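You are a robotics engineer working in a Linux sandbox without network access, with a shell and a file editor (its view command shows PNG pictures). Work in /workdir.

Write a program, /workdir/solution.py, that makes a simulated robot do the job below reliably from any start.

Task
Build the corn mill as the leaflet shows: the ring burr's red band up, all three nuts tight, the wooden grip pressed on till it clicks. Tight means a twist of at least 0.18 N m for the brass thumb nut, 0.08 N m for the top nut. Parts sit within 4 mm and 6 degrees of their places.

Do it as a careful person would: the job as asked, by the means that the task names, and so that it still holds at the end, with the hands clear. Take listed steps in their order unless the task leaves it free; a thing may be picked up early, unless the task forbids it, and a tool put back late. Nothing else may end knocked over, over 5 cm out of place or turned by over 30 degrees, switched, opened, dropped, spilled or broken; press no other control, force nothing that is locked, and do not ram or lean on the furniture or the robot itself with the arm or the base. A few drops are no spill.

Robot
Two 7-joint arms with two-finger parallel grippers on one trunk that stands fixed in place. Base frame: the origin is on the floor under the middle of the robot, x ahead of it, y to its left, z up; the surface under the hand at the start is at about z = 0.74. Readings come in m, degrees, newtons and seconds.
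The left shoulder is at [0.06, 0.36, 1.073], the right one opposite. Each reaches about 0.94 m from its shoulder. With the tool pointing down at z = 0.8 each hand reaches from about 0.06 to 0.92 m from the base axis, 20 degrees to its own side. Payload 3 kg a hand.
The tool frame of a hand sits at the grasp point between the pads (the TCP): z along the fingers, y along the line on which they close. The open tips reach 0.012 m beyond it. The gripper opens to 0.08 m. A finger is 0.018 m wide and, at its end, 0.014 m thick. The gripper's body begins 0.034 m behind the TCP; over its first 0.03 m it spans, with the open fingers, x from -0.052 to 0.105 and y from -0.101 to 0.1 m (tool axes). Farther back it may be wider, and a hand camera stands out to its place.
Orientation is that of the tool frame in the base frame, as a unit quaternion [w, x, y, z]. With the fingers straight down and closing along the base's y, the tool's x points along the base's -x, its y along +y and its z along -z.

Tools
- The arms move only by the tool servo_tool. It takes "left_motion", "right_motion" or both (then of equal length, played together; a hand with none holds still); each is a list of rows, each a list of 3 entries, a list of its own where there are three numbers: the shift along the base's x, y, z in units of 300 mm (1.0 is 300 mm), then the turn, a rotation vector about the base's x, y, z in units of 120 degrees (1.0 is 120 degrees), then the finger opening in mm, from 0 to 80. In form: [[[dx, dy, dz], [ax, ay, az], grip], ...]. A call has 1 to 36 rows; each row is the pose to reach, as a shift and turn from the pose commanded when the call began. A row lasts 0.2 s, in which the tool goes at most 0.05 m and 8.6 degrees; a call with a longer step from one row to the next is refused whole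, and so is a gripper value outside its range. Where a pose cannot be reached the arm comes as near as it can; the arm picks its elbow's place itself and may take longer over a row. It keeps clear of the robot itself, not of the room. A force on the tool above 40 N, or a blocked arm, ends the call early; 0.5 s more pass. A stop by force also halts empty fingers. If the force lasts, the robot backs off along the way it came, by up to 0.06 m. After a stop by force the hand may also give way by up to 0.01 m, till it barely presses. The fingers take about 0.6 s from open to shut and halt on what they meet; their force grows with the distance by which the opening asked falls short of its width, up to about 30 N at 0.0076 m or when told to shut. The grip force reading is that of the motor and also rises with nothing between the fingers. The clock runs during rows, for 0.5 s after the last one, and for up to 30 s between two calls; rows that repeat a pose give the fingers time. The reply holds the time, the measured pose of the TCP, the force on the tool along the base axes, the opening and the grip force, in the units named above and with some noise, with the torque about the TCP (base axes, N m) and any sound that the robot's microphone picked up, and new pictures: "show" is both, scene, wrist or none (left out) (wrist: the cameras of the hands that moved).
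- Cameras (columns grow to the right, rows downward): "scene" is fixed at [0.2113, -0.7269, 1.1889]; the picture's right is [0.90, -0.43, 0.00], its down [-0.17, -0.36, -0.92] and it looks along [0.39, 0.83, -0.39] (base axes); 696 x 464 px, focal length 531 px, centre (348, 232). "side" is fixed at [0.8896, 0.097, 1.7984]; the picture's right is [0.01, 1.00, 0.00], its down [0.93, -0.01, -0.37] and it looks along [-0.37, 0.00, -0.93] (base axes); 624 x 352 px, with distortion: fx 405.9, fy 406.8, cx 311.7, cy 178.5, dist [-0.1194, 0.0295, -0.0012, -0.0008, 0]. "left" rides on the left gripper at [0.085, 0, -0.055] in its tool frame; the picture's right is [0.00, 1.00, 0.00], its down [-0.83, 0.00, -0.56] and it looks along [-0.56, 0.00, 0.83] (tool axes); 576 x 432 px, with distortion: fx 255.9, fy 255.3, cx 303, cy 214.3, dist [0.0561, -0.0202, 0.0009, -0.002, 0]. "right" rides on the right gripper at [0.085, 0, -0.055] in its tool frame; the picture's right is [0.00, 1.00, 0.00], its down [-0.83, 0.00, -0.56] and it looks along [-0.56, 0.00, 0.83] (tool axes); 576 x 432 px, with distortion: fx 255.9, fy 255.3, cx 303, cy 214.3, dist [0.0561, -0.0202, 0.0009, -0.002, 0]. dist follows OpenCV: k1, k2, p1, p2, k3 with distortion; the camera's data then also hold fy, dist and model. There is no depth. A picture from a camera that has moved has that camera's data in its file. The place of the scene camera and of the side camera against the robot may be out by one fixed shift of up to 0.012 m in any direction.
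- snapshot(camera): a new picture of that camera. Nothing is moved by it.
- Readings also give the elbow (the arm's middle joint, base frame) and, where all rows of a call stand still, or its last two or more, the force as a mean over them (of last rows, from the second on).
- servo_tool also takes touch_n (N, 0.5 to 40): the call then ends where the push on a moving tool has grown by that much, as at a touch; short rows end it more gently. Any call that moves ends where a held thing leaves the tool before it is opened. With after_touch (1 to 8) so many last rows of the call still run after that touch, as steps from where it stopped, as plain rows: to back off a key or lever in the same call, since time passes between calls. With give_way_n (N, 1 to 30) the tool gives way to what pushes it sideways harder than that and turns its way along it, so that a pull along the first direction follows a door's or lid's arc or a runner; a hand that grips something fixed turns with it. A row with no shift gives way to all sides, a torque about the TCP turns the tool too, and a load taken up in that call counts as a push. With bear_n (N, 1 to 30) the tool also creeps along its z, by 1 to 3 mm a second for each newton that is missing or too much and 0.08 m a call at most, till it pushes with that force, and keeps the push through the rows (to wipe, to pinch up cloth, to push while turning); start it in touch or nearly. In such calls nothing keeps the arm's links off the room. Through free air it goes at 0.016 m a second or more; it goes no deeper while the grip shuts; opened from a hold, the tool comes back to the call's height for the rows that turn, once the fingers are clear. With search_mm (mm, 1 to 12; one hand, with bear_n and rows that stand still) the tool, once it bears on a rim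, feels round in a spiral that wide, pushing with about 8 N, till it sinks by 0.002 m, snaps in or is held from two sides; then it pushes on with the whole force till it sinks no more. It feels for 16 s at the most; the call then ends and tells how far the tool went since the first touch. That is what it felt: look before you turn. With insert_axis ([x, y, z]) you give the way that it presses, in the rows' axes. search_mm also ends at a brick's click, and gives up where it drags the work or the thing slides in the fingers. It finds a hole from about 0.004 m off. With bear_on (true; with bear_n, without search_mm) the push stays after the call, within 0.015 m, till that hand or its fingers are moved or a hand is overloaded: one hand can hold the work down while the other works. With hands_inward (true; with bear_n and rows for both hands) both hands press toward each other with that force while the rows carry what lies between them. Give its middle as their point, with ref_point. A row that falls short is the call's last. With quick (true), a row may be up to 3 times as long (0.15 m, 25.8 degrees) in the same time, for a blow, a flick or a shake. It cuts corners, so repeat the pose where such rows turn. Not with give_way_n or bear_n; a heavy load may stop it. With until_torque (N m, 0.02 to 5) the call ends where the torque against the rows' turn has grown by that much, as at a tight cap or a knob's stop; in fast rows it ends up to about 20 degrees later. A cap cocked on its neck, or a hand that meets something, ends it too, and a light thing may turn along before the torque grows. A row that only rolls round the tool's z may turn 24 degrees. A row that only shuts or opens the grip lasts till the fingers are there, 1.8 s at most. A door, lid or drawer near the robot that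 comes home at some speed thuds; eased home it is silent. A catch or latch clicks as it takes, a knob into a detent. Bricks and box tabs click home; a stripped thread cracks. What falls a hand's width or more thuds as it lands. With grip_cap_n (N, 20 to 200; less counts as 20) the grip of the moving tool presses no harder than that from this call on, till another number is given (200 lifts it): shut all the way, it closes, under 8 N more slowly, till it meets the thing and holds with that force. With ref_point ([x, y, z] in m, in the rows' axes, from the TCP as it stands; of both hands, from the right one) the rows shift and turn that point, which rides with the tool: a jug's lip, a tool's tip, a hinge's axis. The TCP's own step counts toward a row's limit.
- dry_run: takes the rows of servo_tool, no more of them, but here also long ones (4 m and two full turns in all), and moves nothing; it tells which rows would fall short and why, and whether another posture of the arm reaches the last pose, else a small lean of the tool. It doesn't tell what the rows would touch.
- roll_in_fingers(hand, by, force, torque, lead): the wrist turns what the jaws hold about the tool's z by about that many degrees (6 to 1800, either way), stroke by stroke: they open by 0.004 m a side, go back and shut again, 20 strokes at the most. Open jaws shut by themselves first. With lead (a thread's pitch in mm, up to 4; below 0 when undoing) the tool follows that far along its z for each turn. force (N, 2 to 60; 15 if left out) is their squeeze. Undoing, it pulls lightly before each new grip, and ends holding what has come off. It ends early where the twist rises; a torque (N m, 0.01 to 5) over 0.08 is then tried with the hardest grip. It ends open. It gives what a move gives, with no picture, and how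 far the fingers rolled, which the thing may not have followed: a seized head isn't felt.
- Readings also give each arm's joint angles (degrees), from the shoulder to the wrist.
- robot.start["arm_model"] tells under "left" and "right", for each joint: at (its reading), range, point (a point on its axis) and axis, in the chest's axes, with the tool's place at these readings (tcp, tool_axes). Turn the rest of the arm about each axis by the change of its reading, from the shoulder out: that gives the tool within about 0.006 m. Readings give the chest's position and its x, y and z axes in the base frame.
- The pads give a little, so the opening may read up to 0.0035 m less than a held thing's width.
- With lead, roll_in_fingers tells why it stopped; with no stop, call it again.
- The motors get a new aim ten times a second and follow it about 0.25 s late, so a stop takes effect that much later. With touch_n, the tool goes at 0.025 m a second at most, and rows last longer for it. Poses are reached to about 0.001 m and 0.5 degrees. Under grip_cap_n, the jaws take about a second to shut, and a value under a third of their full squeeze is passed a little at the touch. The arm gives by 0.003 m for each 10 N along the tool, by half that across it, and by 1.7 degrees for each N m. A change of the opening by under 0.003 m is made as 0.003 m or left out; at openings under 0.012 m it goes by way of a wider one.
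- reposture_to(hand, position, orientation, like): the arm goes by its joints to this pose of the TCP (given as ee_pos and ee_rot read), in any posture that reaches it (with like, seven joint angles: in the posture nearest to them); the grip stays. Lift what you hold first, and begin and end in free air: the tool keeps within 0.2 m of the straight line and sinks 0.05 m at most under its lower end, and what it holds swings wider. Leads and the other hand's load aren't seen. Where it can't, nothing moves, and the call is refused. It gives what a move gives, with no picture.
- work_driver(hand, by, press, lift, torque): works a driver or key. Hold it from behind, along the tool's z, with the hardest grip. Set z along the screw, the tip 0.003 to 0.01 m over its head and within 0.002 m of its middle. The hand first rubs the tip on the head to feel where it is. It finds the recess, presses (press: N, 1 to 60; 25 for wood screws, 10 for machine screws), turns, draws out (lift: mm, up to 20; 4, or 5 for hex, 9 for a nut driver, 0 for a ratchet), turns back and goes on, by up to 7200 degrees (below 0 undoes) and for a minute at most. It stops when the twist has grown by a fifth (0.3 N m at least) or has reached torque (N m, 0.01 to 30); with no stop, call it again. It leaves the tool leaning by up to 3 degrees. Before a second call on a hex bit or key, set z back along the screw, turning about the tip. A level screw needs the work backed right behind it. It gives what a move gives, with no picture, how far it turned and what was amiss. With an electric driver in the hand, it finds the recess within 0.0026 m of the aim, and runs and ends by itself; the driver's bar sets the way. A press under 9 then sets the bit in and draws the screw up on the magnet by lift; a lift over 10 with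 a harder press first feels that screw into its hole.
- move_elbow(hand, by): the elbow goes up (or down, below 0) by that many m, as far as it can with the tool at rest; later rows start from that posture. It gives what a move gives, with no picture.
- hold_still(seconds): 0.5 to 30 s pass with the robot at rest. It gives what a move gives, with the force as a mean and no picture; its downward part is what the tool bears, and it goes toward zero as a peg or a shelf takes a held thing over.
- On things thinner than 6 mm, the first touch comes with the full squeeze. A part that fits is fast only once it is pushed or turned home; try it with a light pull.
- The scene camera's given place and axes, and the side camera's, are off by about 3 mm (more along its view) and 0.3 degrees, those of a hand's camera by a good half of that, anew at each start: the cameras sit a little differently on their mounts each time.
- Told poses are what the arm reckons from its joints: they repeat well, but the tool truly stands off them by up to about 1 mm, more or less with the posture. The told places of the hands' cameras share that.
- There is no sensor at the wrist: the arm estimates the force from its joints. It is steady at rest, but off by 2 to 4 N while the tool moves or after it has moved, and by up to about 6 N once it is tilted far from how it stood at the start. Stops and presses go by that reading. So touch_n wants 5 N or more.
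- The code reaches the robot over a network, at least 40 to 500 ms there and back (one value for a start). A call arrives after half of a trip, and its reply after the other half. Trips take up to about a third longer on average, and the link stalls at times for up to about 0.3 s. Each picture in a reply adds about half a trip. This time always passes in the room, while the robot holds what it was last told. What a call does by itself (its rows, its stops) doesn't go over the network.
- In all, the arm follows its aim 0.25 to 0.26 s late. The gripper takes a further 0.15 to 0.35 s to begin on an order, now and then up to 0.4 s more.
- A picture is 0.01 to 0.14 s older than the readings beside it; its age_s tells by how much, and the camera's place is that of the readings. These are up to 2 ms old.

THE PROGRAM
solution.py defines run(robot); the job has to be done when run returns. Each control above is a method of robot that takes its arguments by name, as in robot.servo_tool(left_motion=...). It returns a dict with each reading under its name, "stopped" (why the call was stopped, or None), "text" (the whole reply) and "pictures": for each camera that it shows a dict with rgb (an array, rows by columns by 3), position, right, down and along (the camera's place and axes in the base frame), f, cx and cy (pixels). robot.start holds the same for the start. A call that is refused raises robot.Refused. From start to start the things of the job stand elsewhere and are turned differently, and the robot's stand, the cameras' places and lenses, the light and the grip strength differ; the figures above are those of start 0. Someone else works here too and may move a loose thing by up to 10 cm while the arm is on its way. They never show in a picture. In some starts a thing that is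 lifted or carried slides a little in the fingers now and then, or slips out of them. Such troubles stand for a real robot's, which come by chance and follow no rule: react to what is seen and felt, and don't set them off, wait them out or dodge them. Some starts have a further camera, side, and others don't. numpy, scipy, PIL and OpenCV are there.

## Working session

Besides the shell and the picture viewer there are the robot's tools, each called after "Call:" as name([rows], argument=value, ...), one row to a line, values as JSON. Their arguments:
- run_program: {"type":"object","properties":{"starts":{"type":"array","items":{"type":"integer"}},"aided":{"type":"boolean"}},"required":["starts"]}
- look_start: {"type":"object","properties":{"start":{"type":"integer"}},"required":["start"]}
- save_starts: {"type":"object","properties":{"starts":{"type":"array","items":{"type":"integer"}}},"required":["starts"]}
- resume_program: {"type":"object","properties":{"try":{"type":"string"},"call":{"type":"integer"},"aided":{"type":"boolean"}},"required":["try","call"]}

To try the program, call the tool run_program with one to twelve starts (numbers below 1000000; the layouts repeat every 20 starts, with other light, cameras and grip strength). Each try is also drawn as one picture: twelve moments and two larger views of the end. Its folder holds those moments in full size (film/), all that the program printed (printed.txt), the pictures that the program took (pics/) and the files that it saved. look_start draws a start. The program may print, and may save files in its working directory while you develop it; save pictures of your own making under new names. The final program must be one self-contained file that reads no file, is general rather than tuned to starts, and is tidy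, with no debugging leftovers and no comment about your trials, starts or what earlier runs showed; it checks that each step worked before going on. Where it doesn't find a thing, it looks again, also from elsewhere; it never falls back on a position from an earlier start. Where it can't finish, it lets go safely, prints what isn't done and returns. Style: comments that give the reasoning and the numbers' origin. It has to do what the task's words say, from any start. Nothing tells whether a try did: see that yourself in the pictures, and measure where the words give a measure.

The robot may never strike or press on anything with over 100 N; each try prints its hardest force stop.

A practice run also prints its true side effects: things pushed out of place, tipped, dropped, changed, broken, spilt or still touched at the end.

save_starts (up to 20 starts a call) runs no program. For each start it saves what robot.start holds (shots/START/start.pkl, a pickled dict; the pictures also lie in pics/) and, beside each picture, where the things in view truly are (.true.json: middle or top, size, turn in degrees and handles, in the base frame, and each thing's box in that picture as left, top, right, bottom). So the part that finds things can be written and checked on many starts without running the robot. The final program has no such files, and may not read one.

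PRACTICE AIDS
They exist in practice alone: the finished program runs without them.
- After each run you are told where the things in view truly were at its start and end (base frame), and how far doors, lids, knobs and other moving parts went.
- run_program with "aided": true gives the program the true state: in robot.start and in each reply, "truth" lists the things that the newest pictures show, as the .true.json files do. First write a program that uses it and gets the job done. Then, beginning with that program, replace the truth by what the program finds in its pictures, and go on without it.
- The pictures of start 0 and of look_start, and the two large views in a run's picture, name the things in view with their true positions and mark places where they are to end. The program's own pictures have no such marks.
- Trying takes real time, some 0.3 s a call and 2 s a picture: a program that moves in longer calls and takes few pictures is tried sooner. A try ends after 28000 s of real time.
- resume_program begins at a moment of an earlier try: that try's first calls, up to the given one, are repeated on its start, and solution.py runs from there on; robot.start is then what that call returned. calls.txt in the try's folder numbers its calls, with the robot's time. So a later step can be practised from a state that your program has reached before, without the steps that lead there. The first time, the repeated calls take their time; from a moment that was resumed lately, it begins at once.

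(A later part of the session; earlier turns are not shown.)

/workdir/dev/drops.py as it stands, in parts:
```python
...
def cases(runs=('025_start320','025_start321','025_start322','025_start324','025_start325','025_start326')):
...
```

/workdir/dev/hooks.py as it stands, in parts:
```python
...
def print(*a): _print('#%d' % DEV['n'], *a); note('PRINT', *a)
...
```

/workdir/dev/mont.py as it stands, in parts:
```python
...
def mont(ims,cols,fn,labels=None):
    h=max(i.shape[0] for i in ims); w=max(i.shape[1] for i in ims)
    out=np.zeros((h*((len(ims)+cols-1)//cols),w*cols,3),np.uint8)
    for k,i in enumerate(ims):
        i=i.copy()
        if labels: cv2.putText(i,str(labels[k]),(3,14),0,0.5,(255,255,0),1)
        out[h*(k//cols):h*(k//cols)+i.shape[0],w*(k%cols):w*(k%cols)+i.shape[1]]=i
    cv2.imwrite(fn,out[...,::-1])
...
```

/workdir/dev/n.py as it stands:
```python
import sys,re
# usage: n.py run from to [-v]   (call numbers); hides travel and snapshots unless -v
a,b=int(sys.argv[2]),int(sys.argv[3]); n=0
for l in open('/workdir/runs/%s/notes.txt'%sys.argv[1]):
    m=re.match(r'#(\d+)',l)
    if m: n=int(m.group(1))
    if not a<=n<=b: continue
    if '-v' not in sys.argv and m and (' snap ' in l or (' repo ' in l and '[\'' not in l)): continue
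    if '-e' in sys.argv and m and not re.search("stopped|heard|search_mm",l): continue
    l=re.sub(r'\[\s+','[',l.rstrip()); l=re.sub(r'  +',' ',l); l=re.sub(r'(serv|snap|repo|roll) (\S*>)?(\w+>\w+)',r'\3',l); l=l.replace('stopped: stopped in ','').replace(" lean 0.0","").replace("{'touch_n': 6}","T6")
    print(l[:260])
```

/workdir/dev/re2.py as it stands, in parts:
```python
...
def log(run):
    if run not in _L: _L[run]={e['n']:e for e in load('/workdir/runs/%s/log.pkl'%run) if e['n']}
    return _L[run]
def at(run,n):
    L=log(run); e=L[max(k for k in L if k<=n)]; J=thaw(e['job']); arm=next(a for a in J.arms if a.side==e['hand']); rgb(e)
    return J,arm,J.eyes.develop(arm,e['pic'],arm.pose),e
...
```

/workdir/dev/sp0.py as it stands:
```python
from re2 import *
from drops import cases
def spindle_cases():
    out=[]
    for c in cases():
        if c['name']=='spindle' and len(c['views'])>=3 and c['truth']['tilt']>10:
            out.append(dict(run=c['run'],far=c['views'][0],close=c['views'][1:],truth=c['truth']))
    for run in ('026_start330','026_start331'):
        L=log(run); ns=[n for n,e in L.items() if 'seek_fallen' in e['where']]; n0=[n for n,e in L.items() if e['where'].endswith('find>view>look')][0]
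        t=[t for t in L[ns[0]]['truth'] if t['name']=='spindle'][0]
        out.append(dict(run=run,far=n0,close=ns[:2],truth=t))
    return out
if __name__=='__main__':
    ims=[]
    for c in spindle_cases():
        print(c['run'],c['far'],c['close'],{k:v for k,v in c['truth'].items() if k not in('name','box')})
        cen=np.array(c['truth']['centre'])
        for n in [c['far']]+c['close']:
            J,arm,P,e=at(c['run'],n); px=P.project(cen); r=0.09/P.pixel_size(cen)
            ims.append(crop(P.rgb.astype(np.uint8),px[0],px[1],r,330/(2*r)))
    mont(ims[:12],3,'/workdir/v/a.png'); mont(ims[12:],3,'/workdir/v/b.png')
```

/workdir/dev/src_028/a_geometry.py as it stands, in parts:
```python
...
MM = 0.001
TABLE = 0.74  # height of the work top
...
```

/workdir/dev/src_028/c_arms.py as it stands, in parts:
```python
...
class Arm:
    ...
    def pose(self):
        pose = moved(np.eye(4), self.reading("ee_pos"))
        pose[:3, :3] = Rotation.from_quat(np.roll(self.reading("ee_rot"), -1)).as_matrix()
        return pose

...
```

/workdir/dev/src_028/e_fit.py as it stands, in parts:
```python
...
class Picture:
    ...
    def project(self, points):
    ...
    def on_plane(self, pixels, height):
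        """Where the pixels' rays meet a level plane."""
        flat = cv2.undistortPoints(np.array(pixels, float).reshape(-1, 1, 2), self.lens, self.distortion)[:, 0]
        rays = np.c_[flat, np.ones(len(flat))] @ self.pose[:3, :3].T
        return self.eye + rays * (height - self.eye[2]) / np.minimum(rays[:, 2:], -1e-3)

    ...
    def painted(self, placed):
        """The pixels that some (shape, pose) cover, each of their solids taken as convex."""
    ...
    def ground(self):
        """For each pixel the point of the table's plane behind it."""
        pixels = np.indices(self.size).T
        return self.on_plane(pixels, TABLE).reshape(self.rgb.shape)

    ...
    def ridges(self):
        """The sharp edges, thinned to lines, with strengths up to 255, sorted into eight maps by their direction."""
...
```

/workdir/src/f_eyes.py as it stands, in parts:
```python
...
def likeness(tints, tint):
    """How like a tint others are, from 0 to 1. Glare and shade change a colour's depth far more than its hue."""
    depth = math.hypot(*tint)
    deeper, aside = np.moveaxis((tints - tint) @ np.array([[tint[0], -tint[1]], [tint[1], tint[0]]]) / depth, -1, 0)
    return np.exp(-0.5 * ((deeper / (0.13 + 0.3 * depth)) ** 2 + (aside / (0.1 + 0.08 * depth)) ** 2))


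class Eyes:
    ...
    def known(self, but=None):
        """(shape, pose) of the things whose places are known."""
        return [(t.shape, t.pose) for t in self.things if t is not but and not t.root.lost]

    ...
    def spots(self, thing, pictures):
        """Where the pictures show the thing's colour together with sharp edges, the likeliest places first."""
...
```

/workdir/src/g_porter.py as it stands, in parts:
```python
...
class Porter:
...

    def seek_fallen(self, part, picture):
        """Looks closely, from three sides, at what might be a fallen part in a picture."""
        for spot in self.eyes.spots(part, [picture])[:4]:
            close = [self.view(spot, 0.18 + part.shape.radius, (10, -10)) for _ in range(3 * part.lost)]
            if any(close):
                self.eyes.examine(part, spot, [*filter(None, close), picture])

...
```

Call:
run_program(starts=[350,351,352,353,354,355], aided=true)

```text
start 350: the program ran to its end; ended at 211 s after 124 calls; force stops 0; side effects: none; picture: runs/030_start350/film.png
truly, at the start (base frame, m): mill body middle [0.417, -0.025, 0.82], turned 116.0 degrees; meal drawer middle [0.302, 0.19, 0.758], turned -92.0 degrees; spindle middle [0.513, 0.154, 0.818], turned -76.0 degrees; cone burr middle [0.469, 0.368, 0.754], turned -165.0 degrees; ring burr middle [0.574, 0.271, 0.754], turned 4.0 degrees; copper hopper middle [0.306, 0.328, 0.765], turned 74.0 degrees; bridge middle [0.553, -0.379, 0.746], turned 18.0 degrees; spacer middle [0.507, -0.246, 0.75], turned 84.0 degrees; crank middle [0.548, -0.255, 0.751], turned -90.0 degrees; brass thumb nut middle [0.248, -0.02, 0.747], turned -97.0 degrees; brass thumb nut middle [0.413, -0.199, 0.747], turned -179.0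 degrees; top nut middle [0.287, -0.287, 0.75], turned 78.0 degrees; wooden grip middle [0.333, -0.21, 0.756], turned 129.0 degrees; mill leaflet middle [0.742, -0.109, 0.873], turned -90.0 degrees; peg block middle [0.513, 0.154, 0.75], turned -76.0 degrees
truly, at the end (base frame, m): mill body middle [0.417, -0.025, 0.82], turned 116.0 degrees; meal drawer middle [0.419, -0.024, 0.772], turned 116.0 degrees; spindle middle [0.396, -0.035, 0.862], turned -143.0 degrees; cone burr middle [0.469, 0.368, 0.754], turned -165.0 degrees; ring burr middle [0.574, 0.271, 0.754], turned 4.0 degrees; copper hopper middle [0.46, 0.26, 0.765], turned 101.0 degrees; bridge middle [0.553, -0.379, 0.746], turned 18.0 degrees; spacer middle [0.507, -0.246, 0.75], turned 84.0 degrees; crank middle [0.548, -0.255, 0.751], turned -90.0 degrees; brass thumb nut middle [0.248, -0.02, 0.747], turned -97.0 degrees; brass thumb nut middle [0.413, -0.199, 0.747], turned -179.0 degrees; top nut middle [0.287, -0.287, 0.75], turned 78.0 degrees; wooden grip middle [0.333, -0.21, 0.756], turned 129.0 degrees
#91 FORCED spindle from 139 mm, now [(0, 78)]
#92 Trouble: the spindle slipped out of the fingers.
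#122 The mill is built.

start 351: the program ran to its end; ended at 206 s after 104 calls; force stops 0; side effects: none; picture: runs/030_start351/film.png
truly, at the start (base frame, m): mill body middle [0.491, -0.052, 0.82], turned -103.0 degrees; meal drawer middle [0.273, 0.079, 0.758], turned 140.0 degrees; spindle middle [0.448, 0.144, 0.818], turned -109.0 degrees; cone burr middle [0.705, 0.122, 0.754], turned -143.0 degrees; ring burr middle [0.475, 0.254, 0.754], turned 152.0 degrees; copper hopper middle [0.359, 0.285, 0.765], turned -108.0 degrees; bridge middle [0.491, -0.332, 0.746], turned -53.0 degrees; spacer middle [0.379, -0.198, 0.75], turned 70.0 degrees; crank middle [0.272, -0.136, 0.751], turned -5.0 degrees; brass thumb nut middle [0.302, -0.199, 0.747], turned -6.0 degrees; brass thumb nut middle [0.309, -0.382, 0.747], turned -84.0 degrees; top nut middle [0.391, -0.311, 0.75], turned -176.0 degrees; wooden grip middle [0.305, -0.439, 0.756], turned 155.0 degrees; mill leaflet middle [0.753, -0.156, 0.873], turned -87.0 degrees; peg block middle [0.448, 0.144, 0.75], turned -109.0 degrees
truly, at the end (base frame, m): mill body middle [0.491, -0.052, 0.82], turned -103.0 degrees; meal drawer middle [0.489, -0.051, 0.772], turned -103.0 degrees; spindle middle [0.559, 0.078, 0.746], turned 69.0 degrees; cone burr middle [0.705, 0.122, 0.754], turned -143.0 degrees; ring burr middle [0.475, 0.254, 0.754], turned 152.0 degrees; copper hopper middle [0.359, 0.285, 0.765], turned -108.0 degrees; bridge middle [0.491, -0.332, 0.746], turned -53.0 degrees; spacer middle [0.379, -0.198, 0.75], turned 70.0 degrees; crank middle [0.272, -0.136, 0.751], turned -5.0 degrees; brass thumb nut middle [0.302, -0.199, 0.747], turned -6.0 degrees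; brass thumb nut middle [0.309, -0.382, 0.747], turned -84.0 degrees; top nut middle [0.391, -0.311, 0.75], turned -176.0 degrees; wooden grip middle [0.305, -0.439, 0.756], turned 155.0 degrees; mustard powder tin middle [0.338, 0.87, 0.749], turned -90.0 degrees
#68 FORCED spindle from 173 mm, now [(92, 6)]
#69 Trouble: the spindle slipped out of the fingers.
#100 Trouble: no hand gets at the spindle.
#101 Trouble: no hand gets at the spindle.
#102 Trouble: no hand gets at the spindle.
#102 Trouble: no hand gets at the spindle.
#102 Trouble: no hand gets at the spindle.
#102 Trouble: no hand gets at the spindle.
#102 Trouble: no hand gets at the spindle.
#102 Stopped, as no hand gets at the spindle. Not done: fit the spindle, fit the cone burr, fit the ring burr, fit the hopper, fit the bridge, put a thumb nut on, tighten that thumb nut, put a thumb nut on, tighten that thumb nut, fit the spacer, fit the crank, put the top nut on, tighten the top nut, point the crank along the bridge, put the grip on, press the grip home.

start 352: the program ran to its end; ended at 942 s after 444 calls; force stops 0; side effects: none; picture: runs/030_start352/film.png
truly, at the start (base frame, m): mill body middle [0.501, -0.036, 0.82], turned -91.0 degrees; meal drawer middle [0.391, 0.174, 0.758], turned 159.0 degrees; spindle middle [0.582, 0.152, 0.818], turned -71.0 degrees; cone burr middle [0.666, -0.131, 0.754], turned -53.0 degrees; ring burr middle [0.634, 0.296, 0.754], turned 62.0 degrees; copper hopper middle [0.411, 0.373, 0.765], turned 141.0 degrees; bridge middle [0.588, -0.421, 0.746], turned -159.0 degrees; spacer middle [0.565, 0.087, 0.75], turned -96.0 degrees; crank middle [0.666, -0.281, 0.751], turned -92.0 degrees; brass thumb nut middle [0.373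, 0.069, 0.747], turned -74.0 degrees; brass thumb nut middle [0.356, -0.284, 0.747], turned -163.0 degrees; top nut middle [0.385, -0.237, 0.75], turned 87.0 degrees; wooden grip middle [0.676, -0.193, 0.756], turned 69.0 degrees; peg block middle [0.582, 0.152, 0.75], turned -71.0 degrees
truly, at the end (base frame, m): mill body middle [0.501, -0.036, 0.82], turned -91.0 degrees; meal drawer middle [0.498, -0.037, 0.772], turned -91.0 degrees; spindle middle [0.556, 0.104, 0.746], turned 131.0 degrees; cone burr middle [0.666, -0.131, 0.754], turned -53.0 degrees; ring burr middle [0.634, 0.296, 0.754], turned 62.0 degrees; copper hopper middle [0.411, 0.373, 0.765], turned 141.0 degrees; bridge middle [0.588, -0.421, 0.746], turned -159.0 degrees; spacer middle [0.562, 0.06, 0.75], turned -39.0 degrees; crank middle [0.666, -0.281, 0.751], turned -92.0 degrees; brass thumb nut middle [0.373, 0.069, 0.747], turned -74.0 degrees; brass thumb nut middle [0.356, -0.284, 0.747], turned -163.0 degrees; top nut middle [0.385, -0.237, 0.75], turned 87.0 degrees; wooden grip middle [0.676, -0.193, 0.756], turned 69.0 degrees
#76 FORCED spindle from 125 mm, now [(92, 6)]
#77 Trouble: the spindle slipped out of the fingers.
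#237 Trouble: the spindle isn't where it was.
#438 Trouble: no hand gets at the spindle.
#439 Trouble: no hand gets at the spindle.
#440 Trouble: no hand gets at the spindle.
#441 Trouble: no hand gets at the spindle.
#442 Trouble: no hand gets at the spindle.
#442 Trouble: no hand gets at the spindle.
#442 Stopped, as no hand gets at the spindle. Not done: fit the spindle, fit the cone burr, fit the ring burr, fit the hopper, fit the bridge, put a thumb nut on, tighten that thumb nut, put a thumb nut on, tighten that thumb nut, fit the spacer, fit the crank, put the top nut on, tighten the top nut, point the crank along the bridge, put the grip on, press the grip home.

start 353: the program ran to its end; ended at 551 s after 282 calls; force stops 0; side effects: none; picture: runs/030_start353/film.png
truly, at the start (base frame, m): mill body middle [0.529, -0.036, 0.82], turned -108.0 degrees; meal drawer middle [0.518, 0.176, 0.758], turned -68.0 degrees; spindle middle [0.682, 0.155, 0.818], turned -113.0 degrees; cone burr middle [0.7, 0.072, 0.754], turned -159.0 degrees; ring burr middle [0.738, 0.256, 0.754], turned -87.0 degrees; copper hopper middle [0.549, 0.311, 0.765], turned -73.0 degrees; bridge middle [0.71, -0.065, 0.746], turned 69.0 degrees; spacer middle [0.606, -0.185, 0.75], turned 77.0 degrees; crank middle [0.589, -0.309, 0.751], turned -117.0 degrees; brass thumb nut middle [0.415, -0.292, 0.747], turned -21.0 degrees; brass thumb nut middle [0.543, -0.185, 0.747], turned 136.0 degrees; top nut middle [0.457, -0.189, 0.75], turned -147.0 degrees; wooden grip middle [0.604, -0.407, 0.756], turned -65.0 degrees; peg block middle [0.682, 0.155, 0.75], turned -113.0 degrees
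truly, at the end (base frame, m): mill body middle [0.529, -0.036, 0.82], turned -108.0 degrees; meal drawer middle [0.527, -0.034, 0.772], turned -108.0 degrees; spindle middle [0.551, -0.043, 0.862], turned 81.0 degrees; cone burr middle [0.7, 0.072, 0.754], turned -159.0 degrees; ring burr middle [0.738, 0.256, 0.754], turned -87.0 degrees; copper hopper middle [0.549, 0.311, 0.765], turned -73.0 degrees; bridge middle [0.71, -0.065, 0.746], turned 69.0 degrees; spacer middle [0.606, -0.185, 0.75], turned 77.0 degrees; crank middle [0.589, -0.309, 0.751], turned -117.0 degrees; brass thumb nut middle [0.415, -0.292, 0.747], turned -21.0 degrees; brass thumb nut middle [0.543, -0.185, 0.747], turned 136.0 degrees; top nut middle [0.457, -0.189, 0.75], turned -147.0 degrees; wooden grip middle [0.604, -0.407, 0.756], turned -65.0 degrees
#73 FORCED spindle from 92 mm, now [(102, 18)]
#74 Trouble: the spindle slipped out of the fingers.
#114 Trouble: the spindle isn't where it was.
#122 Trouble: the spindle isn't where it was.
#130 Trouble: there is no room beside the spindle.
#182 Trouble: the fingers didn't get the spindle.
#279 The mill is built.

start 354: the program ran to its end; ended at 202 s after 109 calls; force stops 0; side effects: none; picture: runs/030_start354/film.png
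truly, at the start (base frame, m): mill body middle [0.43, 0.033, 0.82], turned -90.0 degrees; meal drawer middle [0.611, 0.332, 0.758], turned 95.0 degrees; spindle middle [0.492, 0.185, 0.818], turned -70.0 degrees; cone burr middle [0.246, -0.014, 0.754], turned -139.0 degrees; ring burr middle [0.444, 0.371, 0.754], turned -102.0 degrees; copper hopper middle [0.275, 0.424, 0.765], turned 83.0 degrees; bridge middle [0.588, -0.212, 0.746], turned 98.0 degrees; spacer middle [0.499, -0.185, 0.75], turned 40.0 degrees; crank middle [0.429, -0.185, 0.751], turned 103.0 degrees; brass thumb nut middle [0.569, -0.04, 0.747], turned 157.0 degrees; brass thumb nut middle [0.497, -0.301, 0.747], turned -104.0 degrees; top nut middle [0.354, -0.163, 0.75], turned 56.0 degrees; wooden grip middle [0.362, -0.218, 0.756], turned 80.0 degrees; peg block middle [0.492, 0.185, 0.75], turned -70.0 degrees; mill leaflet middle [0.741, -0.023, 0.873], turned -91.0 degrees
truly, at the end (base frame, m): mill body middle [0.43, 0.033, 0.82], turned -90.0 degrees; meal drawer middle [0.427, 0.033, 0.772], turned -90.0 degrees; spindle middle [0.452, 0.033, 0.862], turned -60.0 degrees; cone burr middle [0.246, -0.014, 0.754], turned -139.0 degrees; ring burr middle [0.444, 0.371, 0.754], turned -102.0 degrees; copper hopper middle [0.275, 0.424, 0.765], turned 83.0 degrees; bridge middle [0.588, -0.212, 0.746], turned 98.0 degrees; spacer middle [0.499, -0.185, 0.75], turned 40.0 degrees; crank middle [0.429, -0.185, 0.751], turned 103.0 degrees; brass thumb nut middle [0.569, -0.04, 0.747], turned 157.0 degrees; brass thumb nut middle [0.497, -0.301, 0.747], turned -104.0 degrees; top nut middle [0.354, -0.163, 0.75], turned 56.0 degrees; wooden grip middle [0.362, -0.218, 0.756],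 turned 80.0 degrees
#74 FORCED spindle from 123 mm, now [(0, 78)]
#75 Trouble: the spindle slipped out of the fingers.
#104 The mill is built.

start 355: the program ran to its end; ended at 213 s after 129 calls; force stops 0; side effects: none; picture: runs/030_start355/film.png
truly, at the start (base frame, m): mill body middle [0.529, 0.069, 0.82], turned -93.0 degrees; meal drawer middle [0.374, 0.249, 0.758], turned -88.0 degrees; spindle middle [0.505, 0.216, 0.818], turned -102.0 degrees; cone burr middle [0.767, 0.289, 0.754], turned -79.0 degrees; ring burr middle [0.674, 0.159, 0.754], turned 89.0 degrees; copper hopper middle [0.565, 0.371, 0.765], turned 114.0 degrees; bridge middle [0.579, -0.286, 0.746], turned -118.0 degrees; spacer middle [0.357, 0.132, 0.75], turned 31.0 degrees; crank middle [0.506, -0.114, 0.751], turned 143.0 degrees; brass thumb nut middle [0.375, -0.124, 0.747], turned 161.0 degrees; brass thumb nut middle [0.467, -0.219, 0.747], turned -87.0 degrees; top nut middle [0.37, 0.043, 0.75], turned -67.0 degrees; wooden grip middle [0.683, -0.163, 0.756], turned -142.0 degrees; peg block middle [0.505, 0.216, 0.75], turned -102.0 degrees; mill leaflet middle [0.847, -0.033, 0.873], turned -90.0 degrees
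truly, at the end (base frame, m): mill body middle [0.529, 0.069, 0.82], turned -93.0 degrees; meal drawer middle [0.526, 0.07, 0.772], turned -93.0 degrees; spindle middle [0.552, 0.068, 0.862], turned -123.0 degrees; cone burr middle [0.767, 0.289, 0.754], turned -79.0 degrees; ring burr middle [0.674, 0.159, 0.754], turned 89.0 degrees; copper hopper middle [0.565, 0.371, 0.765], turned 114.0 degrees; bridge middle [0.579, -0.286, 0.746], turned -118.0 degrees; spacer middle [0.357, 0.132, 0.75], turned 31.0 degrees; crank middle [0.506, -0.114, 0.751], turned 143.0 degrees; brass thumb nut middle [0.375, -0.124, 0.747], turned 161.0 degrees; brass thumb nut middle [0.467, -0.219, 0.747], turned -87.0 degrees; top nut middle [0.618, -0.101, 0.75], turned -101.0 degrees; wooden grip middle [0.683, -0.163, 0.756], turned -142.0 degrees
#22 Trouble: the top nut isn't where it was.
#96 FORCED spindle from 151 mm, now [(0, 78)]
#97 Trouble: the spindle slipped out of the fingers.
#126 The mill is built.
```

```bash
cd /workdir; python dev/n.py 030_start351 69 102 | cut -c1-200 | grep -v "view>" | head -20; echo; python dev/n.py 030_start352 77 442 | cut -c1-200 | grep -v "view>\|let_go\|pinch>surround\|confirm [^s]" | sed -E "s/\['0\.[0-9]+\/.*//" | head -90
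```

```text
#69 t120 travel>set_grip r p[-114.9 -47.2 288.3] yaw -104 lean 1 F[1.2 -0.2 -0.1] w0.0
PRINT Trouble: the spindle slipped out of the fingers.
STATE 69
 confirm peg block [-181.0 -109.2 -0.1] yaw 173.8 ERR[0.6 0.4 0.0] dyaw -0.4 sup 0.72/103 (0.2s)
 measure_pin spindle [-181.0 -109.2 5.9] yaw 173.8 ERR[-38.5 -122.7 14.0]!! dyaw 1.6 truetilt 92 trueyaw 69.0 sup 0.05/98 (0.0s)
 search spindle LOST [-114.0 -46.3 -0.1] yaw -104.4 ERR[28.5 -59.8 8.0]!! dyaw -6.5 truetilt 92 trueyaw 69.0
 search took 0s
 examine [534.9 120.6 748.0] spindle [-147.8 -57.3 14.8] yaw -160.8 lean 94.8 ERR[0.1 0.2 -54.7]!! dyaw -2.9 truetilt 92 trueyaw 69.0 fell True ['0.15/469', '0.15/488', '0.19/509', '0.36/479', '0.39/4
PRINT Trouble: no hand gets at the spindle.
#101 t191 recover>recover r p[-150.1 -13.9 229.2] yaw -167 lean 10 F[-0.8 0.9 -0.5] w79.5 {'touch_n': 15}
PRINT Trouble: no hand gets at the spindle.
#102 t193 recover>recover r p[-150.0 -13.7 230.3] yaw -167 lean 10 F[-0.1 -0.1 -0.7] w79.5 {'touch_n': 15}
PRINT Trouble: no hand gets at the spindle.
PRINT Trouble: no hand gets at the spindle.
PRINT Trouble: no hand gets at the spindle.
PRINT Trouble: no hand gets at the spindle.
PRINT Trouble: no hand gets at the spindle.
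PRINT Stopped, as no hand gets at the spindle. Not done: fit the spindle, fit the cone burr, fit the ring burr, fit the hopper, fit the bridge, put a thumb nut on, tighten that thumb nut, put a thumb 

#77 t122 travel>set_grip l p[-95.3 45.1 240.0] yaw -16 lean 0 F[-1.7 -1.4 0.9] w0.0
PRINT Trouble: the spindle slipped out of the fingers.
STATE 77
 measure_pin spindle [-193.9 57.0 5.6] yaw 110.4 ERR[-53.4 26.0 12.0]!! dyaw 8.8 truetilt 92 trueyaw 131.0 sup 0.11/89 (0.0s)
 search spindle LOST [-95.5 45.1 -0.4] yaw -15.6 ERR[44.9 14.1 6.0]!! dyaw 2.8 truetilt 92 trueyaw 131.0
 search took 0s
 examine [674.4 94.2 748.0] spindle LOST [-95.5 45.1 -0.4] yaw -15.6 ERR[44.9 14.1 6.0]!! dyaw 2.8 truetilt 92 trueyaw 131.0 fell True 
 examine [670.0 7.2 748.0] spindle LOST [-95.5 45.1 -0.4] yaw -15.6 ERR[44.9 14.1 6.0]!! dyaw 2.8 truetilt 92 trueyaw 131.0 fell True 
 examine [495.6 108.0 748.0] spindle LOST [-95.5 45.1 -0.4] yaw -15.6 ERR[44.9 14.1 6.0]!! dyaw 2.8 truetilt 92 trueyaw 131.0 fell True 
 examine [777.0 362.1 748.0] spindle LOST [-95.5 45.1 -0.4] yaw -15.6 ERR[44.9 14.1 6.0]!! dyaw 2.8 truetilt 92 trueyaw 131.0 fell True 
 search spindle LOST [-95.5 45.1 -0.4] yaw -15.6 ERR[44.9 14.1 6.0]!! dyaw 2.8 truetilt 92 trueyaw 131.0
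 search took 0s
 examine [505.2 98.7 748.0] spindle LOST [-95.5 45.1 -0.4] yaw -15.6 ERR[44.9 14.1 6.0]!! dyaw 2.8 truetilt 92 trueyaw 131.0 fell True 
 examine [929.4 354.9 748.0] spindle LOST [-95.5 45.1 -0.4] yaw -15.6 ERR[44.9 14.1 6.0]!! dyaw 2.8 truetilt 92 trueyaw 131.0 fell True 
 examine [359.1 -85.8 748.0] spindle [145.7 -222.0 16.4] yaw -58.6 lean 92.0 ERR[214.7 -254.4 -51.3]!! dyaw -10.2 truetilt 92 trueyaw 131.0 fell True 
 PLAN spindle right hold 1 cost 1.7
#234 t459 surround>set_grip r p[72.9 -185.7 168.3] yaw 136 lean 10 F[0.3 0.3 0.8] w51.5
 search spindle LOST [145.7 -222.0 16.4] yaw -58.6 lean 92.0 ERR[214.7 -254.4 -51.3]!! dyaw -10.2 truetilt 92 trueyaw 131.0
 search took 0s
 confirm spindle LOST [145.7 -222.0 16.4] yaw -58.6 lean 92.0 ERR[214.7 -254.4 -51.3]!! dyaw -10.2 truetilt 92 trueyaw 131.0 sup 0.40/227 0.41/228 (0.4s)
PRINT Trouble: the spindle isn't where it was.
STATE 237
#238 t469 recover>recover r p[50.9 -224.1 229.9] yaw -179 lean 50 F[-0.1 1.0 -0.5] w51.5 {'touch_n': 15}
 measure_pin spindle [-191.1 56.4 5.6] yaw 110.5 ERR[-50.7 25.5 12.0]!! dyaw 8.9 truetilt 92 trueyaw 131.0 sup 0.09/92 (0.0s)
 search spindle LOST [145.7 -222.0 -0.4] yaw -58.6 ERR[286.1 -253.0 6.0]!! dyaw -10.2 truetilt 92 trueyaw 131.0
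 search took 0s
 examine [357.6 53.6 748.0] spindle LOST [145.7 -222.0 -0.4] yaw -58.6 ERR[286.1 -253.0 6.0]!! dyaw -10.2 truetilt 92 trueyaw 131.0 fell True 
 examine [362.4 -151.4 748.0] spindle LOST [145.7 -222.0 -0.4] yaw -58.6 ERR[286.1 -253.0 6.0]!! dyaw -10.2 truetilt 92 trueyaw 131.0 fell True 
 examine [471.7 -198.9 748.0] spindle LOST [145.7 -222.0 -0.4] yaw -58.6 ERR[286.1 -253.0 6.0]!! dyaw -10.2 truetilt 92 trueyaw 131.0 fell True 
 examine [569.3 -217.2 748.0] spindle LOST [145.7 -222.0 -0.4] yaw -58.6 ERR[286.1 -253.0 6.0]!! dyaw -10.2 truetilt 92 trueyaw 131.0 fell True 
 search spindle LOST [145.7 -222.0 -0.4] yaw -58.6 ERR[286.1 -253.0 6.0]!! dyaw -10.2 truetilt 92 trueyaw 131.0
 search took 0s
 examine [838.5 -533.3 748.0] spindle LOST [145.7 -222.0 -0.4] yaw -58.6 ERR[286.1 -253.0 6.0]!! dyaw -10.2 truetilt 92 trueyaw 131.0 fell True 
 examine [370.9 -163.2 748.0] spindle LOST [145.7 -222.0 -0.4] yaw -58.6 ERR[286.1 -253.0 6.0]!! dyaw -10.2 truetilt 92 trueyaw 131.0 fell True 
 examine [457.0 -197.2 748.0] spindle LOST [145.7 -222.0 -0.4] yaw -58.6 ERR[286.1 -253.0 6.0]!! dyaw -10.2 truetilt 92 trueyaw 131.0 fell True 
 examine [357.2 -79.2 748.0] spindle LOST [145.7 -222.0 -0.4] yaw -58.6 ERR[286.1 -253.0 6.0]!! dyaw -10.2 truetilt 92 trueyaw 131.0 fell True 
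 search spindle LOST [145.7 -222.0 -0.4] yaw -58.6 ERR[286.1 -253.0 6.0]!! dyaw -10.2 truetilt 92 trueyaw 131.0
 search took 0s
 examine [519.7 99.6 748.0] spindle [-175.4 94.3 7.7] yaw -157.2 lean 91.5 ERR[-4.0 -1.2 -59.2]!! dyaw 11.2 truetilt 92 trueyaw 131.0 fell True 
PRINT Trouble: no hand gets at the spindle.
#439 t922 recover>recover l p[-157.0 16.1 229.5] yaw -44 lean 10 F[-1.4 -0.5 1.9] w79.9 {'touch_n': 15}
PRINT Trouble: no hand gets at the spindle.
#440 t925 recover>recover l p[-156.9 16.2 229.3] yaw -44 lean 10 F[-1.4 -0.5 1.9] w79.9 {'touch_n': 15}
PRINT Trouble: no hand gets at the spindle.
#441 t928 recover>recover l p[-156.9 16.2 229.3] yaw -44 lean 10 F[-1.3 -0.4 1.9] w79.9 {'touch_n': 15}
PRINT Trouble: no hand gets at the spindle.
#442 t932 recover>recover l p[-157.3 16.1 230.5] yaw -44 lean 10 F[-1.2 -0.7 1.9] w79.9 {'touch_n': 15}
PRINT Trouble: no hand gets at the spindle.
PRINT Trouble: no hand gets at the spindle.
PRINT Stopped, as no hand gets at the spindle. Not done: fit the spindle, fit the cone burr, fit the ring burr, fit the hopper, fit the bridge, put a thumb nut on, tighten that thumb nut, put a thumb 
```

```bash
cd /workdir/dev && cat > sp2.py <<'EOF'
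from re2 import *
ims=[]
for run,a,b in (('030_start351',69,102),('030_start352',77,135)):
    L=log(run); ns=[n for n,e in L.items() if a<n<b and ('find>view' in e['where'] or 'seek_fallen' in e['where'])]
    print(run,[(n,L[n]['where'][-25:]) for n in ns])
    for n in ns[:4]:
        J,arm,P,e=at(run,n); im=P.rgb.astype(np.uint8).copy()
        if 'seek_fallen' not in e['where']:
            for k,s in enumerate(J.eyes.spots(J.spindle,[P])[:6]): cv2.putText(im,str(k),tuple(P.project(s).astype(int)),0,0.5,(255,255,0),2)
        ims.append(im)
mont([ims[0],ims[1],ims[4],ims[5]],2,'/workdir/v/a.png')
EOF
python sp2.py
```

```text
030_start351 [(79, 'find>view>look'), (87, 'ind>seek_fallen>view>look'), (92, 'ind>seek_fallen>view>look'), (100, 'ind>seek_fallen>view>look')]
030_start352 [(87, 'find>view>look'), (93, 'ind>seek_fallen>view>look'), (98, 'ind>seek_fallen>view>look'), (103, 'ind>seek_fallen>view>look'), (111, 'ind>seek_fallen>view>look'), (119, 'ind>seek_fallen>view>look'), (124, 'ind>seek_fallen>view>look'), (132, 'ind>seek_fallen>view>look')]
```

View /workdir/v/a.png

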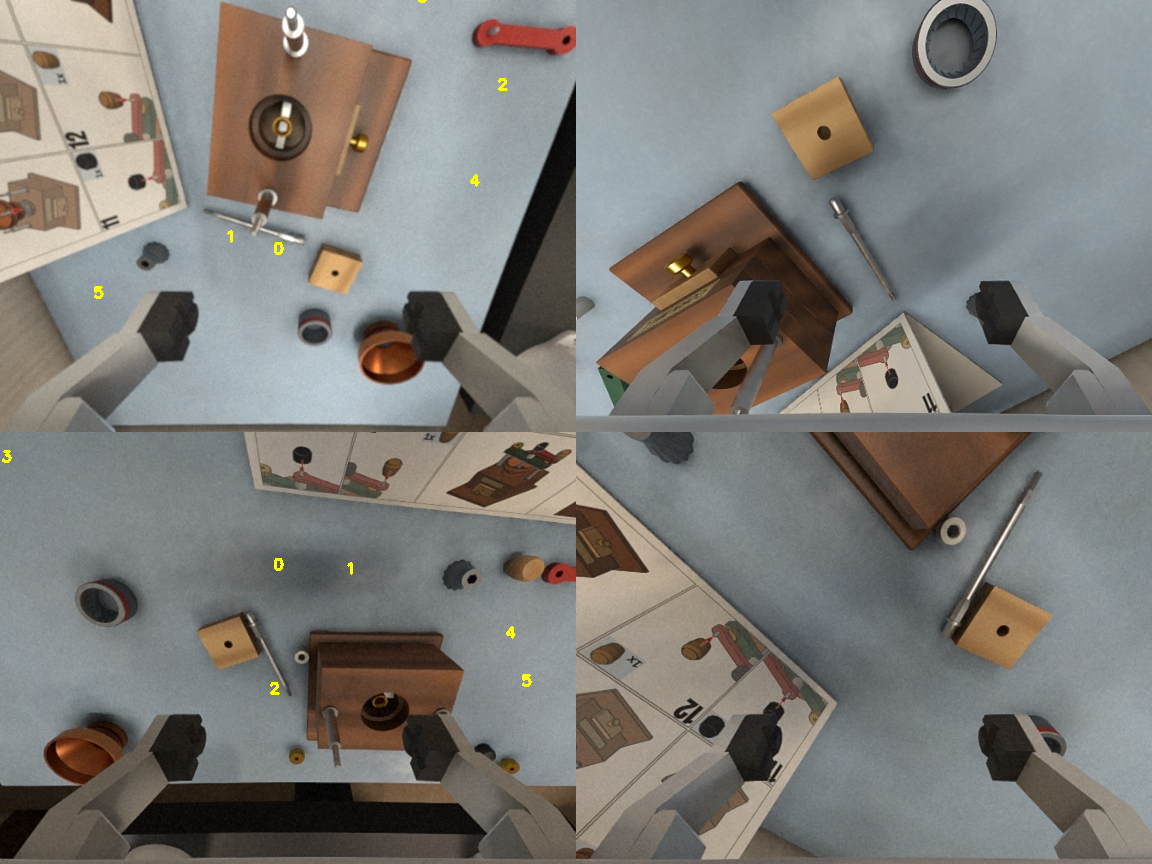

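```bash
cd /workdir/dev && cat drops.py | head -40; cat > sp3.py <<'EOF'
from sp0 import *
def spots(self, thing, pictures, mode):
    found = []
    for picture in pictures:
        on_top = ((picture.ground[..., :2] > self.table[0]) & (picture.ground[..., :2] < self.table[1])).all(2)
        mask = cv2.erode(np.uint8(on_top), np.ones((7, 7))) * ~picture.painted(self.known() + picture.covers)
        size = thing.shape.radius / (picture.eye[2] - TABLE) * picture.lens[0, 0]
        E=picture.ridges.max(0) / 255
        if mode>=1: E=np.clip(E*2-0.6,0,1)
        colour, edges = (cv2.GaussianBlur(cv2.resize(image * mask, None, fx=0.25, fy=0.25, interpolation=cv2.INTER_AREA), (0, 0), 0.4 * size / 4)
                         for image in (likeness(picture.tints, thing.tint), E))
        weight = (colour + (0.1 if mode<2 else 0.5)) * np.sqrt(edges * size)
        peaks = np.argwhere((weight == ndimage.maximum_filter(weight, size / 4 + 2)) & (weight > 0.15))
        if len(peaks):
            places = picture.on_plane(peaks[:, ::-1] * 4 + 1.5, TABLE + 0.008)
            found += zip(weight[tuple(peaks.T)], places)
    return sorted(found, key=lambda spot: -spot[0])
from drops import cases
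C=[(c['run'],c['far'],'spindle',c['truth']) for c in spindle_cases()]
for run,n in (('030_start351',79),('030_start352',87),('030_start353',84)):
    L=log(run); n=min(k for k,e in L.items() if k>=n-3 and e['where'].endswith('find>view>look')); C.append((run,n,'spindle',[t for t in L[n]['truth'] if t['name']=='spindle'][0]))
C+=[(c['run'],c['views'][0],c['name'],c['truth']) for c in cases() if len(c['views'])>=3 and c['name'] not in('spindle','crank','drawer','bridge')]
for run,n,name,t in C:
    J,arm,P,e=at(run,n); cen=np.array(t['centre'])
    thing=min((x for x in J.things if x.name==name),key=lambda x:np.linalg.norm(x.pose[:3,3]-cen)); thing.lost=True
    if name=='spindle': thing.tint=(0.03,-0.04); thing.base=None; thing.offset=np.eye(4)
    out=[]
    for mode in (0,1,2):
        S=spots(J.eyes,thing,[P],mode); d=[np.linalg.norm((p-cen)[:2])/MM for w,p in S]
        ok=[i for i,x in enumerate(d) if x<thing.shape.radius/MM*0.9]
        out.append('%s/%d %s'%((ok[0],len(S),'d%.0f w%.2f/%.2f'%(d[ok[0]],S[ok[0]][0],max([0]+[w for i,(w,p) in enumerate(S) if i not in ok]))) if ok else ('-',len(S),'')))
    print(run[-3:],name,t['tilt'],' | '.join(out))
EOF
python sp3.py
```

```text
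from re2 import *
import re,ast
def cases(runs=('025_start320','025_start321','025_start322','025_start324','025_start325','025_start326')):
    out=[]
    for r in runs:
        L=log(r)
        for l in open('/workdir/runs/%s/notes.txt'%r):
            if l.startswith('DROP'):
                i=l.index('{'); cur=dict(run=r,name=l[5:i].strip(),truth=ast.literal_eval(l[i:]),views=[]); out.append(cur)
            if l.startswith('VIEWED'):
                n=int(l.split()[-1])
                if n in L: cur['views'].append(n)
    return out
if __name__=='__main__':
    ims=[];lab=[]
    for c in cases():
        if c['truth']['tilt']<10 or not c['views']: continue
        J,arm,P,e=at(c['run'],c['views'][min(1,len(c['views'])-1)])
        px=P.project(np.array(c['truth']['centre'])); r=max(c['truth']['size'])*0.75/P.pixel_size(np.array(c['truth']['centre']))+8
        ims.append(crop(e['pic']['rgb'],*px,r,115/r,gain=1.2)); lab.append('%s %s %d'%(c['run'][-3:],c['name'][:6],c['truth']['tilt']))
    mont(ims,6,'/workdir/v/a.png',lab)
320 spindle 83 0/10 d22 w1.56/1.28 | 0/9 d17 w1.31/0.86 | 0/10 d14 w2.01/1.42
322 spindle 102 0/8 d14 w1.83/1.63 | 0/8 d14 w1.52/1.44 | 0/9 d14 w2.30/2.18
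324 spindle 102 0/14 d15 w2.18/1.67 | 0/10 d10 w1.89/1.49 | 0/11 d6 w2.62/2.05
325 spindle 86 0/10 d19 w2.08/1.61 | 0/10 d14 w1.73/1.38 | 0/10 d16 w2.53/2.04
330 spindle 92 0/8 d31 w2.09/1.78 | 0/7 d27 w1.68/1.19 | 0/9 d26 w2.54/1.94
331 spindle 86 0/9 d15 w1.66/0.98 | 0/4 d20 w1.47/0.70 | 0/6 d20 w2.28/1.22
351 spindle 92 0/9 d49 w1.53/1.50 | 0/8 d43 w1.18/0.86 | 0/8 d43 w1.87/1.36
352 spindle 92 2/9 d61 w1.89/2.25 | 0/11 d34 w1.56/1.40 | 0/10 d30 w2.45/2.03
353 spindle 102 0/10 d31 w2.36/2.04 | 0/11 d28 w2.03/1.46 | 0/10 d28 w2.90/2.10
320 cone burr 0 1/36 d7 w1.88/2.08 | 3/25 d7 w1.81/2.03 | 2/26 d7 w2.56/2.82
320 ring burr 0 0/24 d7 w2.48/1.76 | 0/19 d3 w2.45/1.69 | 0/21 d3 w3.37/2.42
320 hopper 180 0/4 d0 w1.71/0.54 | 0/4 d0 w1.62/0.49 | 0/6 d5 w2.75/1.30
320 thumb nut 0 0/6 d0 w1.21/0.34 | 0/4 d0 w1.22/0.32 | 0/25 d0 w1.86/0.89
320 thumb nut 0 0/15 d3 w1.15/0.36 | 0/5 d3 w1.16/0.37 | 0/32 d3 w1.82/1.02
320 spacer 0 0/129 d2 w1.58/1.46 | 0/38 d2 w1.61/1.52 | 0/48 d2 w2.28/2.17
320 top nut 0 0/56 d3 w1.61/1.18 | 0/33 d3 w1.65/0.99 | 0/38 d3 w2.31/1.41
320 grip 0 0/49 d4 w1.26/1.01 | 0/8 d4 w1.30/1.02 | 0/26 d4 w2.00/1.79
321 cone burr 0 0/48 d5 w2.04/1.44 | 0/21 d5 w2.04/1.40 | 0/22 d5 w2.84/2.03
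321 ring burr 0 0/25 d16 w2.13/1.71 | 0/17 d10 w2.06/1.58 | 0/19 d10 w2.88/2.27
321 thumb nut 0 0/9 d3 w1.05/0.18 | 0/2 d3 w1.07/0.17 | 0/31 d3 w1.69/0.61
321 thumb nut 0 0/8 d5 w1.06/0.33 | 0/8 d5 w1.07/0.34 | 0/31 d4 w1.68/1.06
321 top nut 0 0/72 d9 w1.52/1.15 | 0/24 d9 w1.51/0.84 | 0/28 d9 w2.11/1.24
321 grip 88 0/41 d2 w1.26/0.37 | 0/5 d2 w1.28/0.27 | 0/17 d2 w1.91/0.66
322 cone burr 0 0/59 d5 w2.06/1.68 | 0/30 d5 w2.05/1.62 | 0/38 d5 w2.86/2.29
322 ring burr 0 0/18 d15 w2.31/1.64 | 0/15 d8 w2.27/1.27 | 0/16 d8 w3.22/1.83
322 hopper 39 0/8 d27 w1.23/0.32 | 0/3 d24 w1.19/0.17 | 0/7 d24 w2.26/0.58
322 thumb nut 0 0/15 d3 w0.71/0.28 | 0/11 d3 w0.71/0.29 | 0/28 d3 w1.37/0.85
322 thumb nut 0 0/38 d3 w1.18/0.24 | 0/10 d3 w1.19/0.22 | 0/36 d3 w1.83/0.73
322 spacer 0 0/71 d3 w1.82/1.20 | 0/39 d3 w1.83/1.28 | 0/45 d3 w2.55/1.88
322 top nut 0 0/50 d4 w1.79/1.25 | 0/32 d4 w1.83/0.96 | 0/38 d4 w2.54/1.39
322 grip 88 0/31 d3 w1.44/0.78 | 0/16 d3 w1.47/0.71 | 0/26 d3 w2.22/1.34
324 cone burr 0 0/54 d2 w2.02/1.82 | 0/34 d2 w2.01/1.76 | 0/37 d2 w2.83/2.46
324 ring burr 0 0/21 d14 w2.15/1.95 | 0/17 d14 w2.09/1.78 | 0/19 d10 w2.96/2.47
324 hopper 64 0/10 d6 w1.21/0.43 | 0/5 d6 w1.19/0.37 | 0/7 d6 w2.17/0.94
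324 thumb nut 0 0/11 d2 w1.22/0.25 | 0/5 d2 w1.22/0.25 | 0/32 d2 w1.85/0.86
324 thumb nut 0 0/7 d2 w1.19/0.33 | 0/6 d2 w1.19/0.34 | 0/29 d2 w1.87/0.98
324 spacer 0 0/114 d2 w1.79/0.90 | 0/40 d2 w1.81/0.73 | 0/49 d2 w2.57/1.12
324 top nut 0 0/50 d7 w1.72/1.07 | 0/17 d7 w1.76/0.84 | 0/16 d7 w2.45/1.20
324 grip 88 0/43 d4 w1.22/0.46 | 0/15 d4 w1.25/0.43 | 0/32 d10 w1.94/1.11
325 cone burr 0 0/41 d5 w2.01/1.57 | 0/29 d5 w1.98/1.32 | 0/37 d5 w2.79/1.88
325 ring burr 0 0/20 d4 w2.60/1.95 | 0/19 d3 w2.56/1.79 | 0/20 d3 w3.52/2.55
325 hopper 161 0/9 d22 w1.30/0.41 | 0/5 d22 w1.27/0.34 | 0/8 d19 w2.31/1.08
325 thumb nut 0 0/12 d2 w0.95/0.18 | 0/2 d2 w0.96/0.15 | 0/28 d2 w1.61/0.57
325 thumb nut 0 0/6 d4 w1.15/0.28 | 0/6 d4 w1.14/0.28 | 0/23 d2 w1.77/1.03
325 spacer 0 3/109 d5 w1.61/1.79 | 2/42 d5 w1.59/1.80 | 2/51 d5 w2.29/2.55
325 top nut 0 0/70 d3 w1.79/1.17 | 0/53 d3 w1.84/0.92 | 0/65 d3 w2.59/1.39
326 cone burr 0 2/39 d10 w1.36/1.44 | 1/20 d10 w1.31/1.42 | 1/28 d10 w2.02/2.26
326 ring burr 90 0/21 d13 w1.60/1.45 | 0/13 d7 w1.60/1.39 | 0/19 d7 w2.53/2.16
326 hopper 0 0/6 d17 w1.26/0.47 | 0/3 d17 w1.18/0.45 | 0/5 d5 w2.20/1.43
326 thumb nut 0 0/5 d4 w0.75/0.27 | 0/4 d4 w0.75/0.28 | 0/32 d4 w1.35/1.07
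326 spacer 0 0/68 d4 w1.43/1.05 | 0/23 d4 w1.43/1.06 | 0/38 d4 w2.12/1.81
326 top nut 0 0/63 d5 w1.18/0.79 | 0/32 d5 w1.20/0.68 | 0/42 d4 w1.87/1.19
326 grip 88 0/26 d6 w1.08/0.25 | 0/10 d6 w1.11/0.21 | 0/30 d6 w1.72/0.70
```

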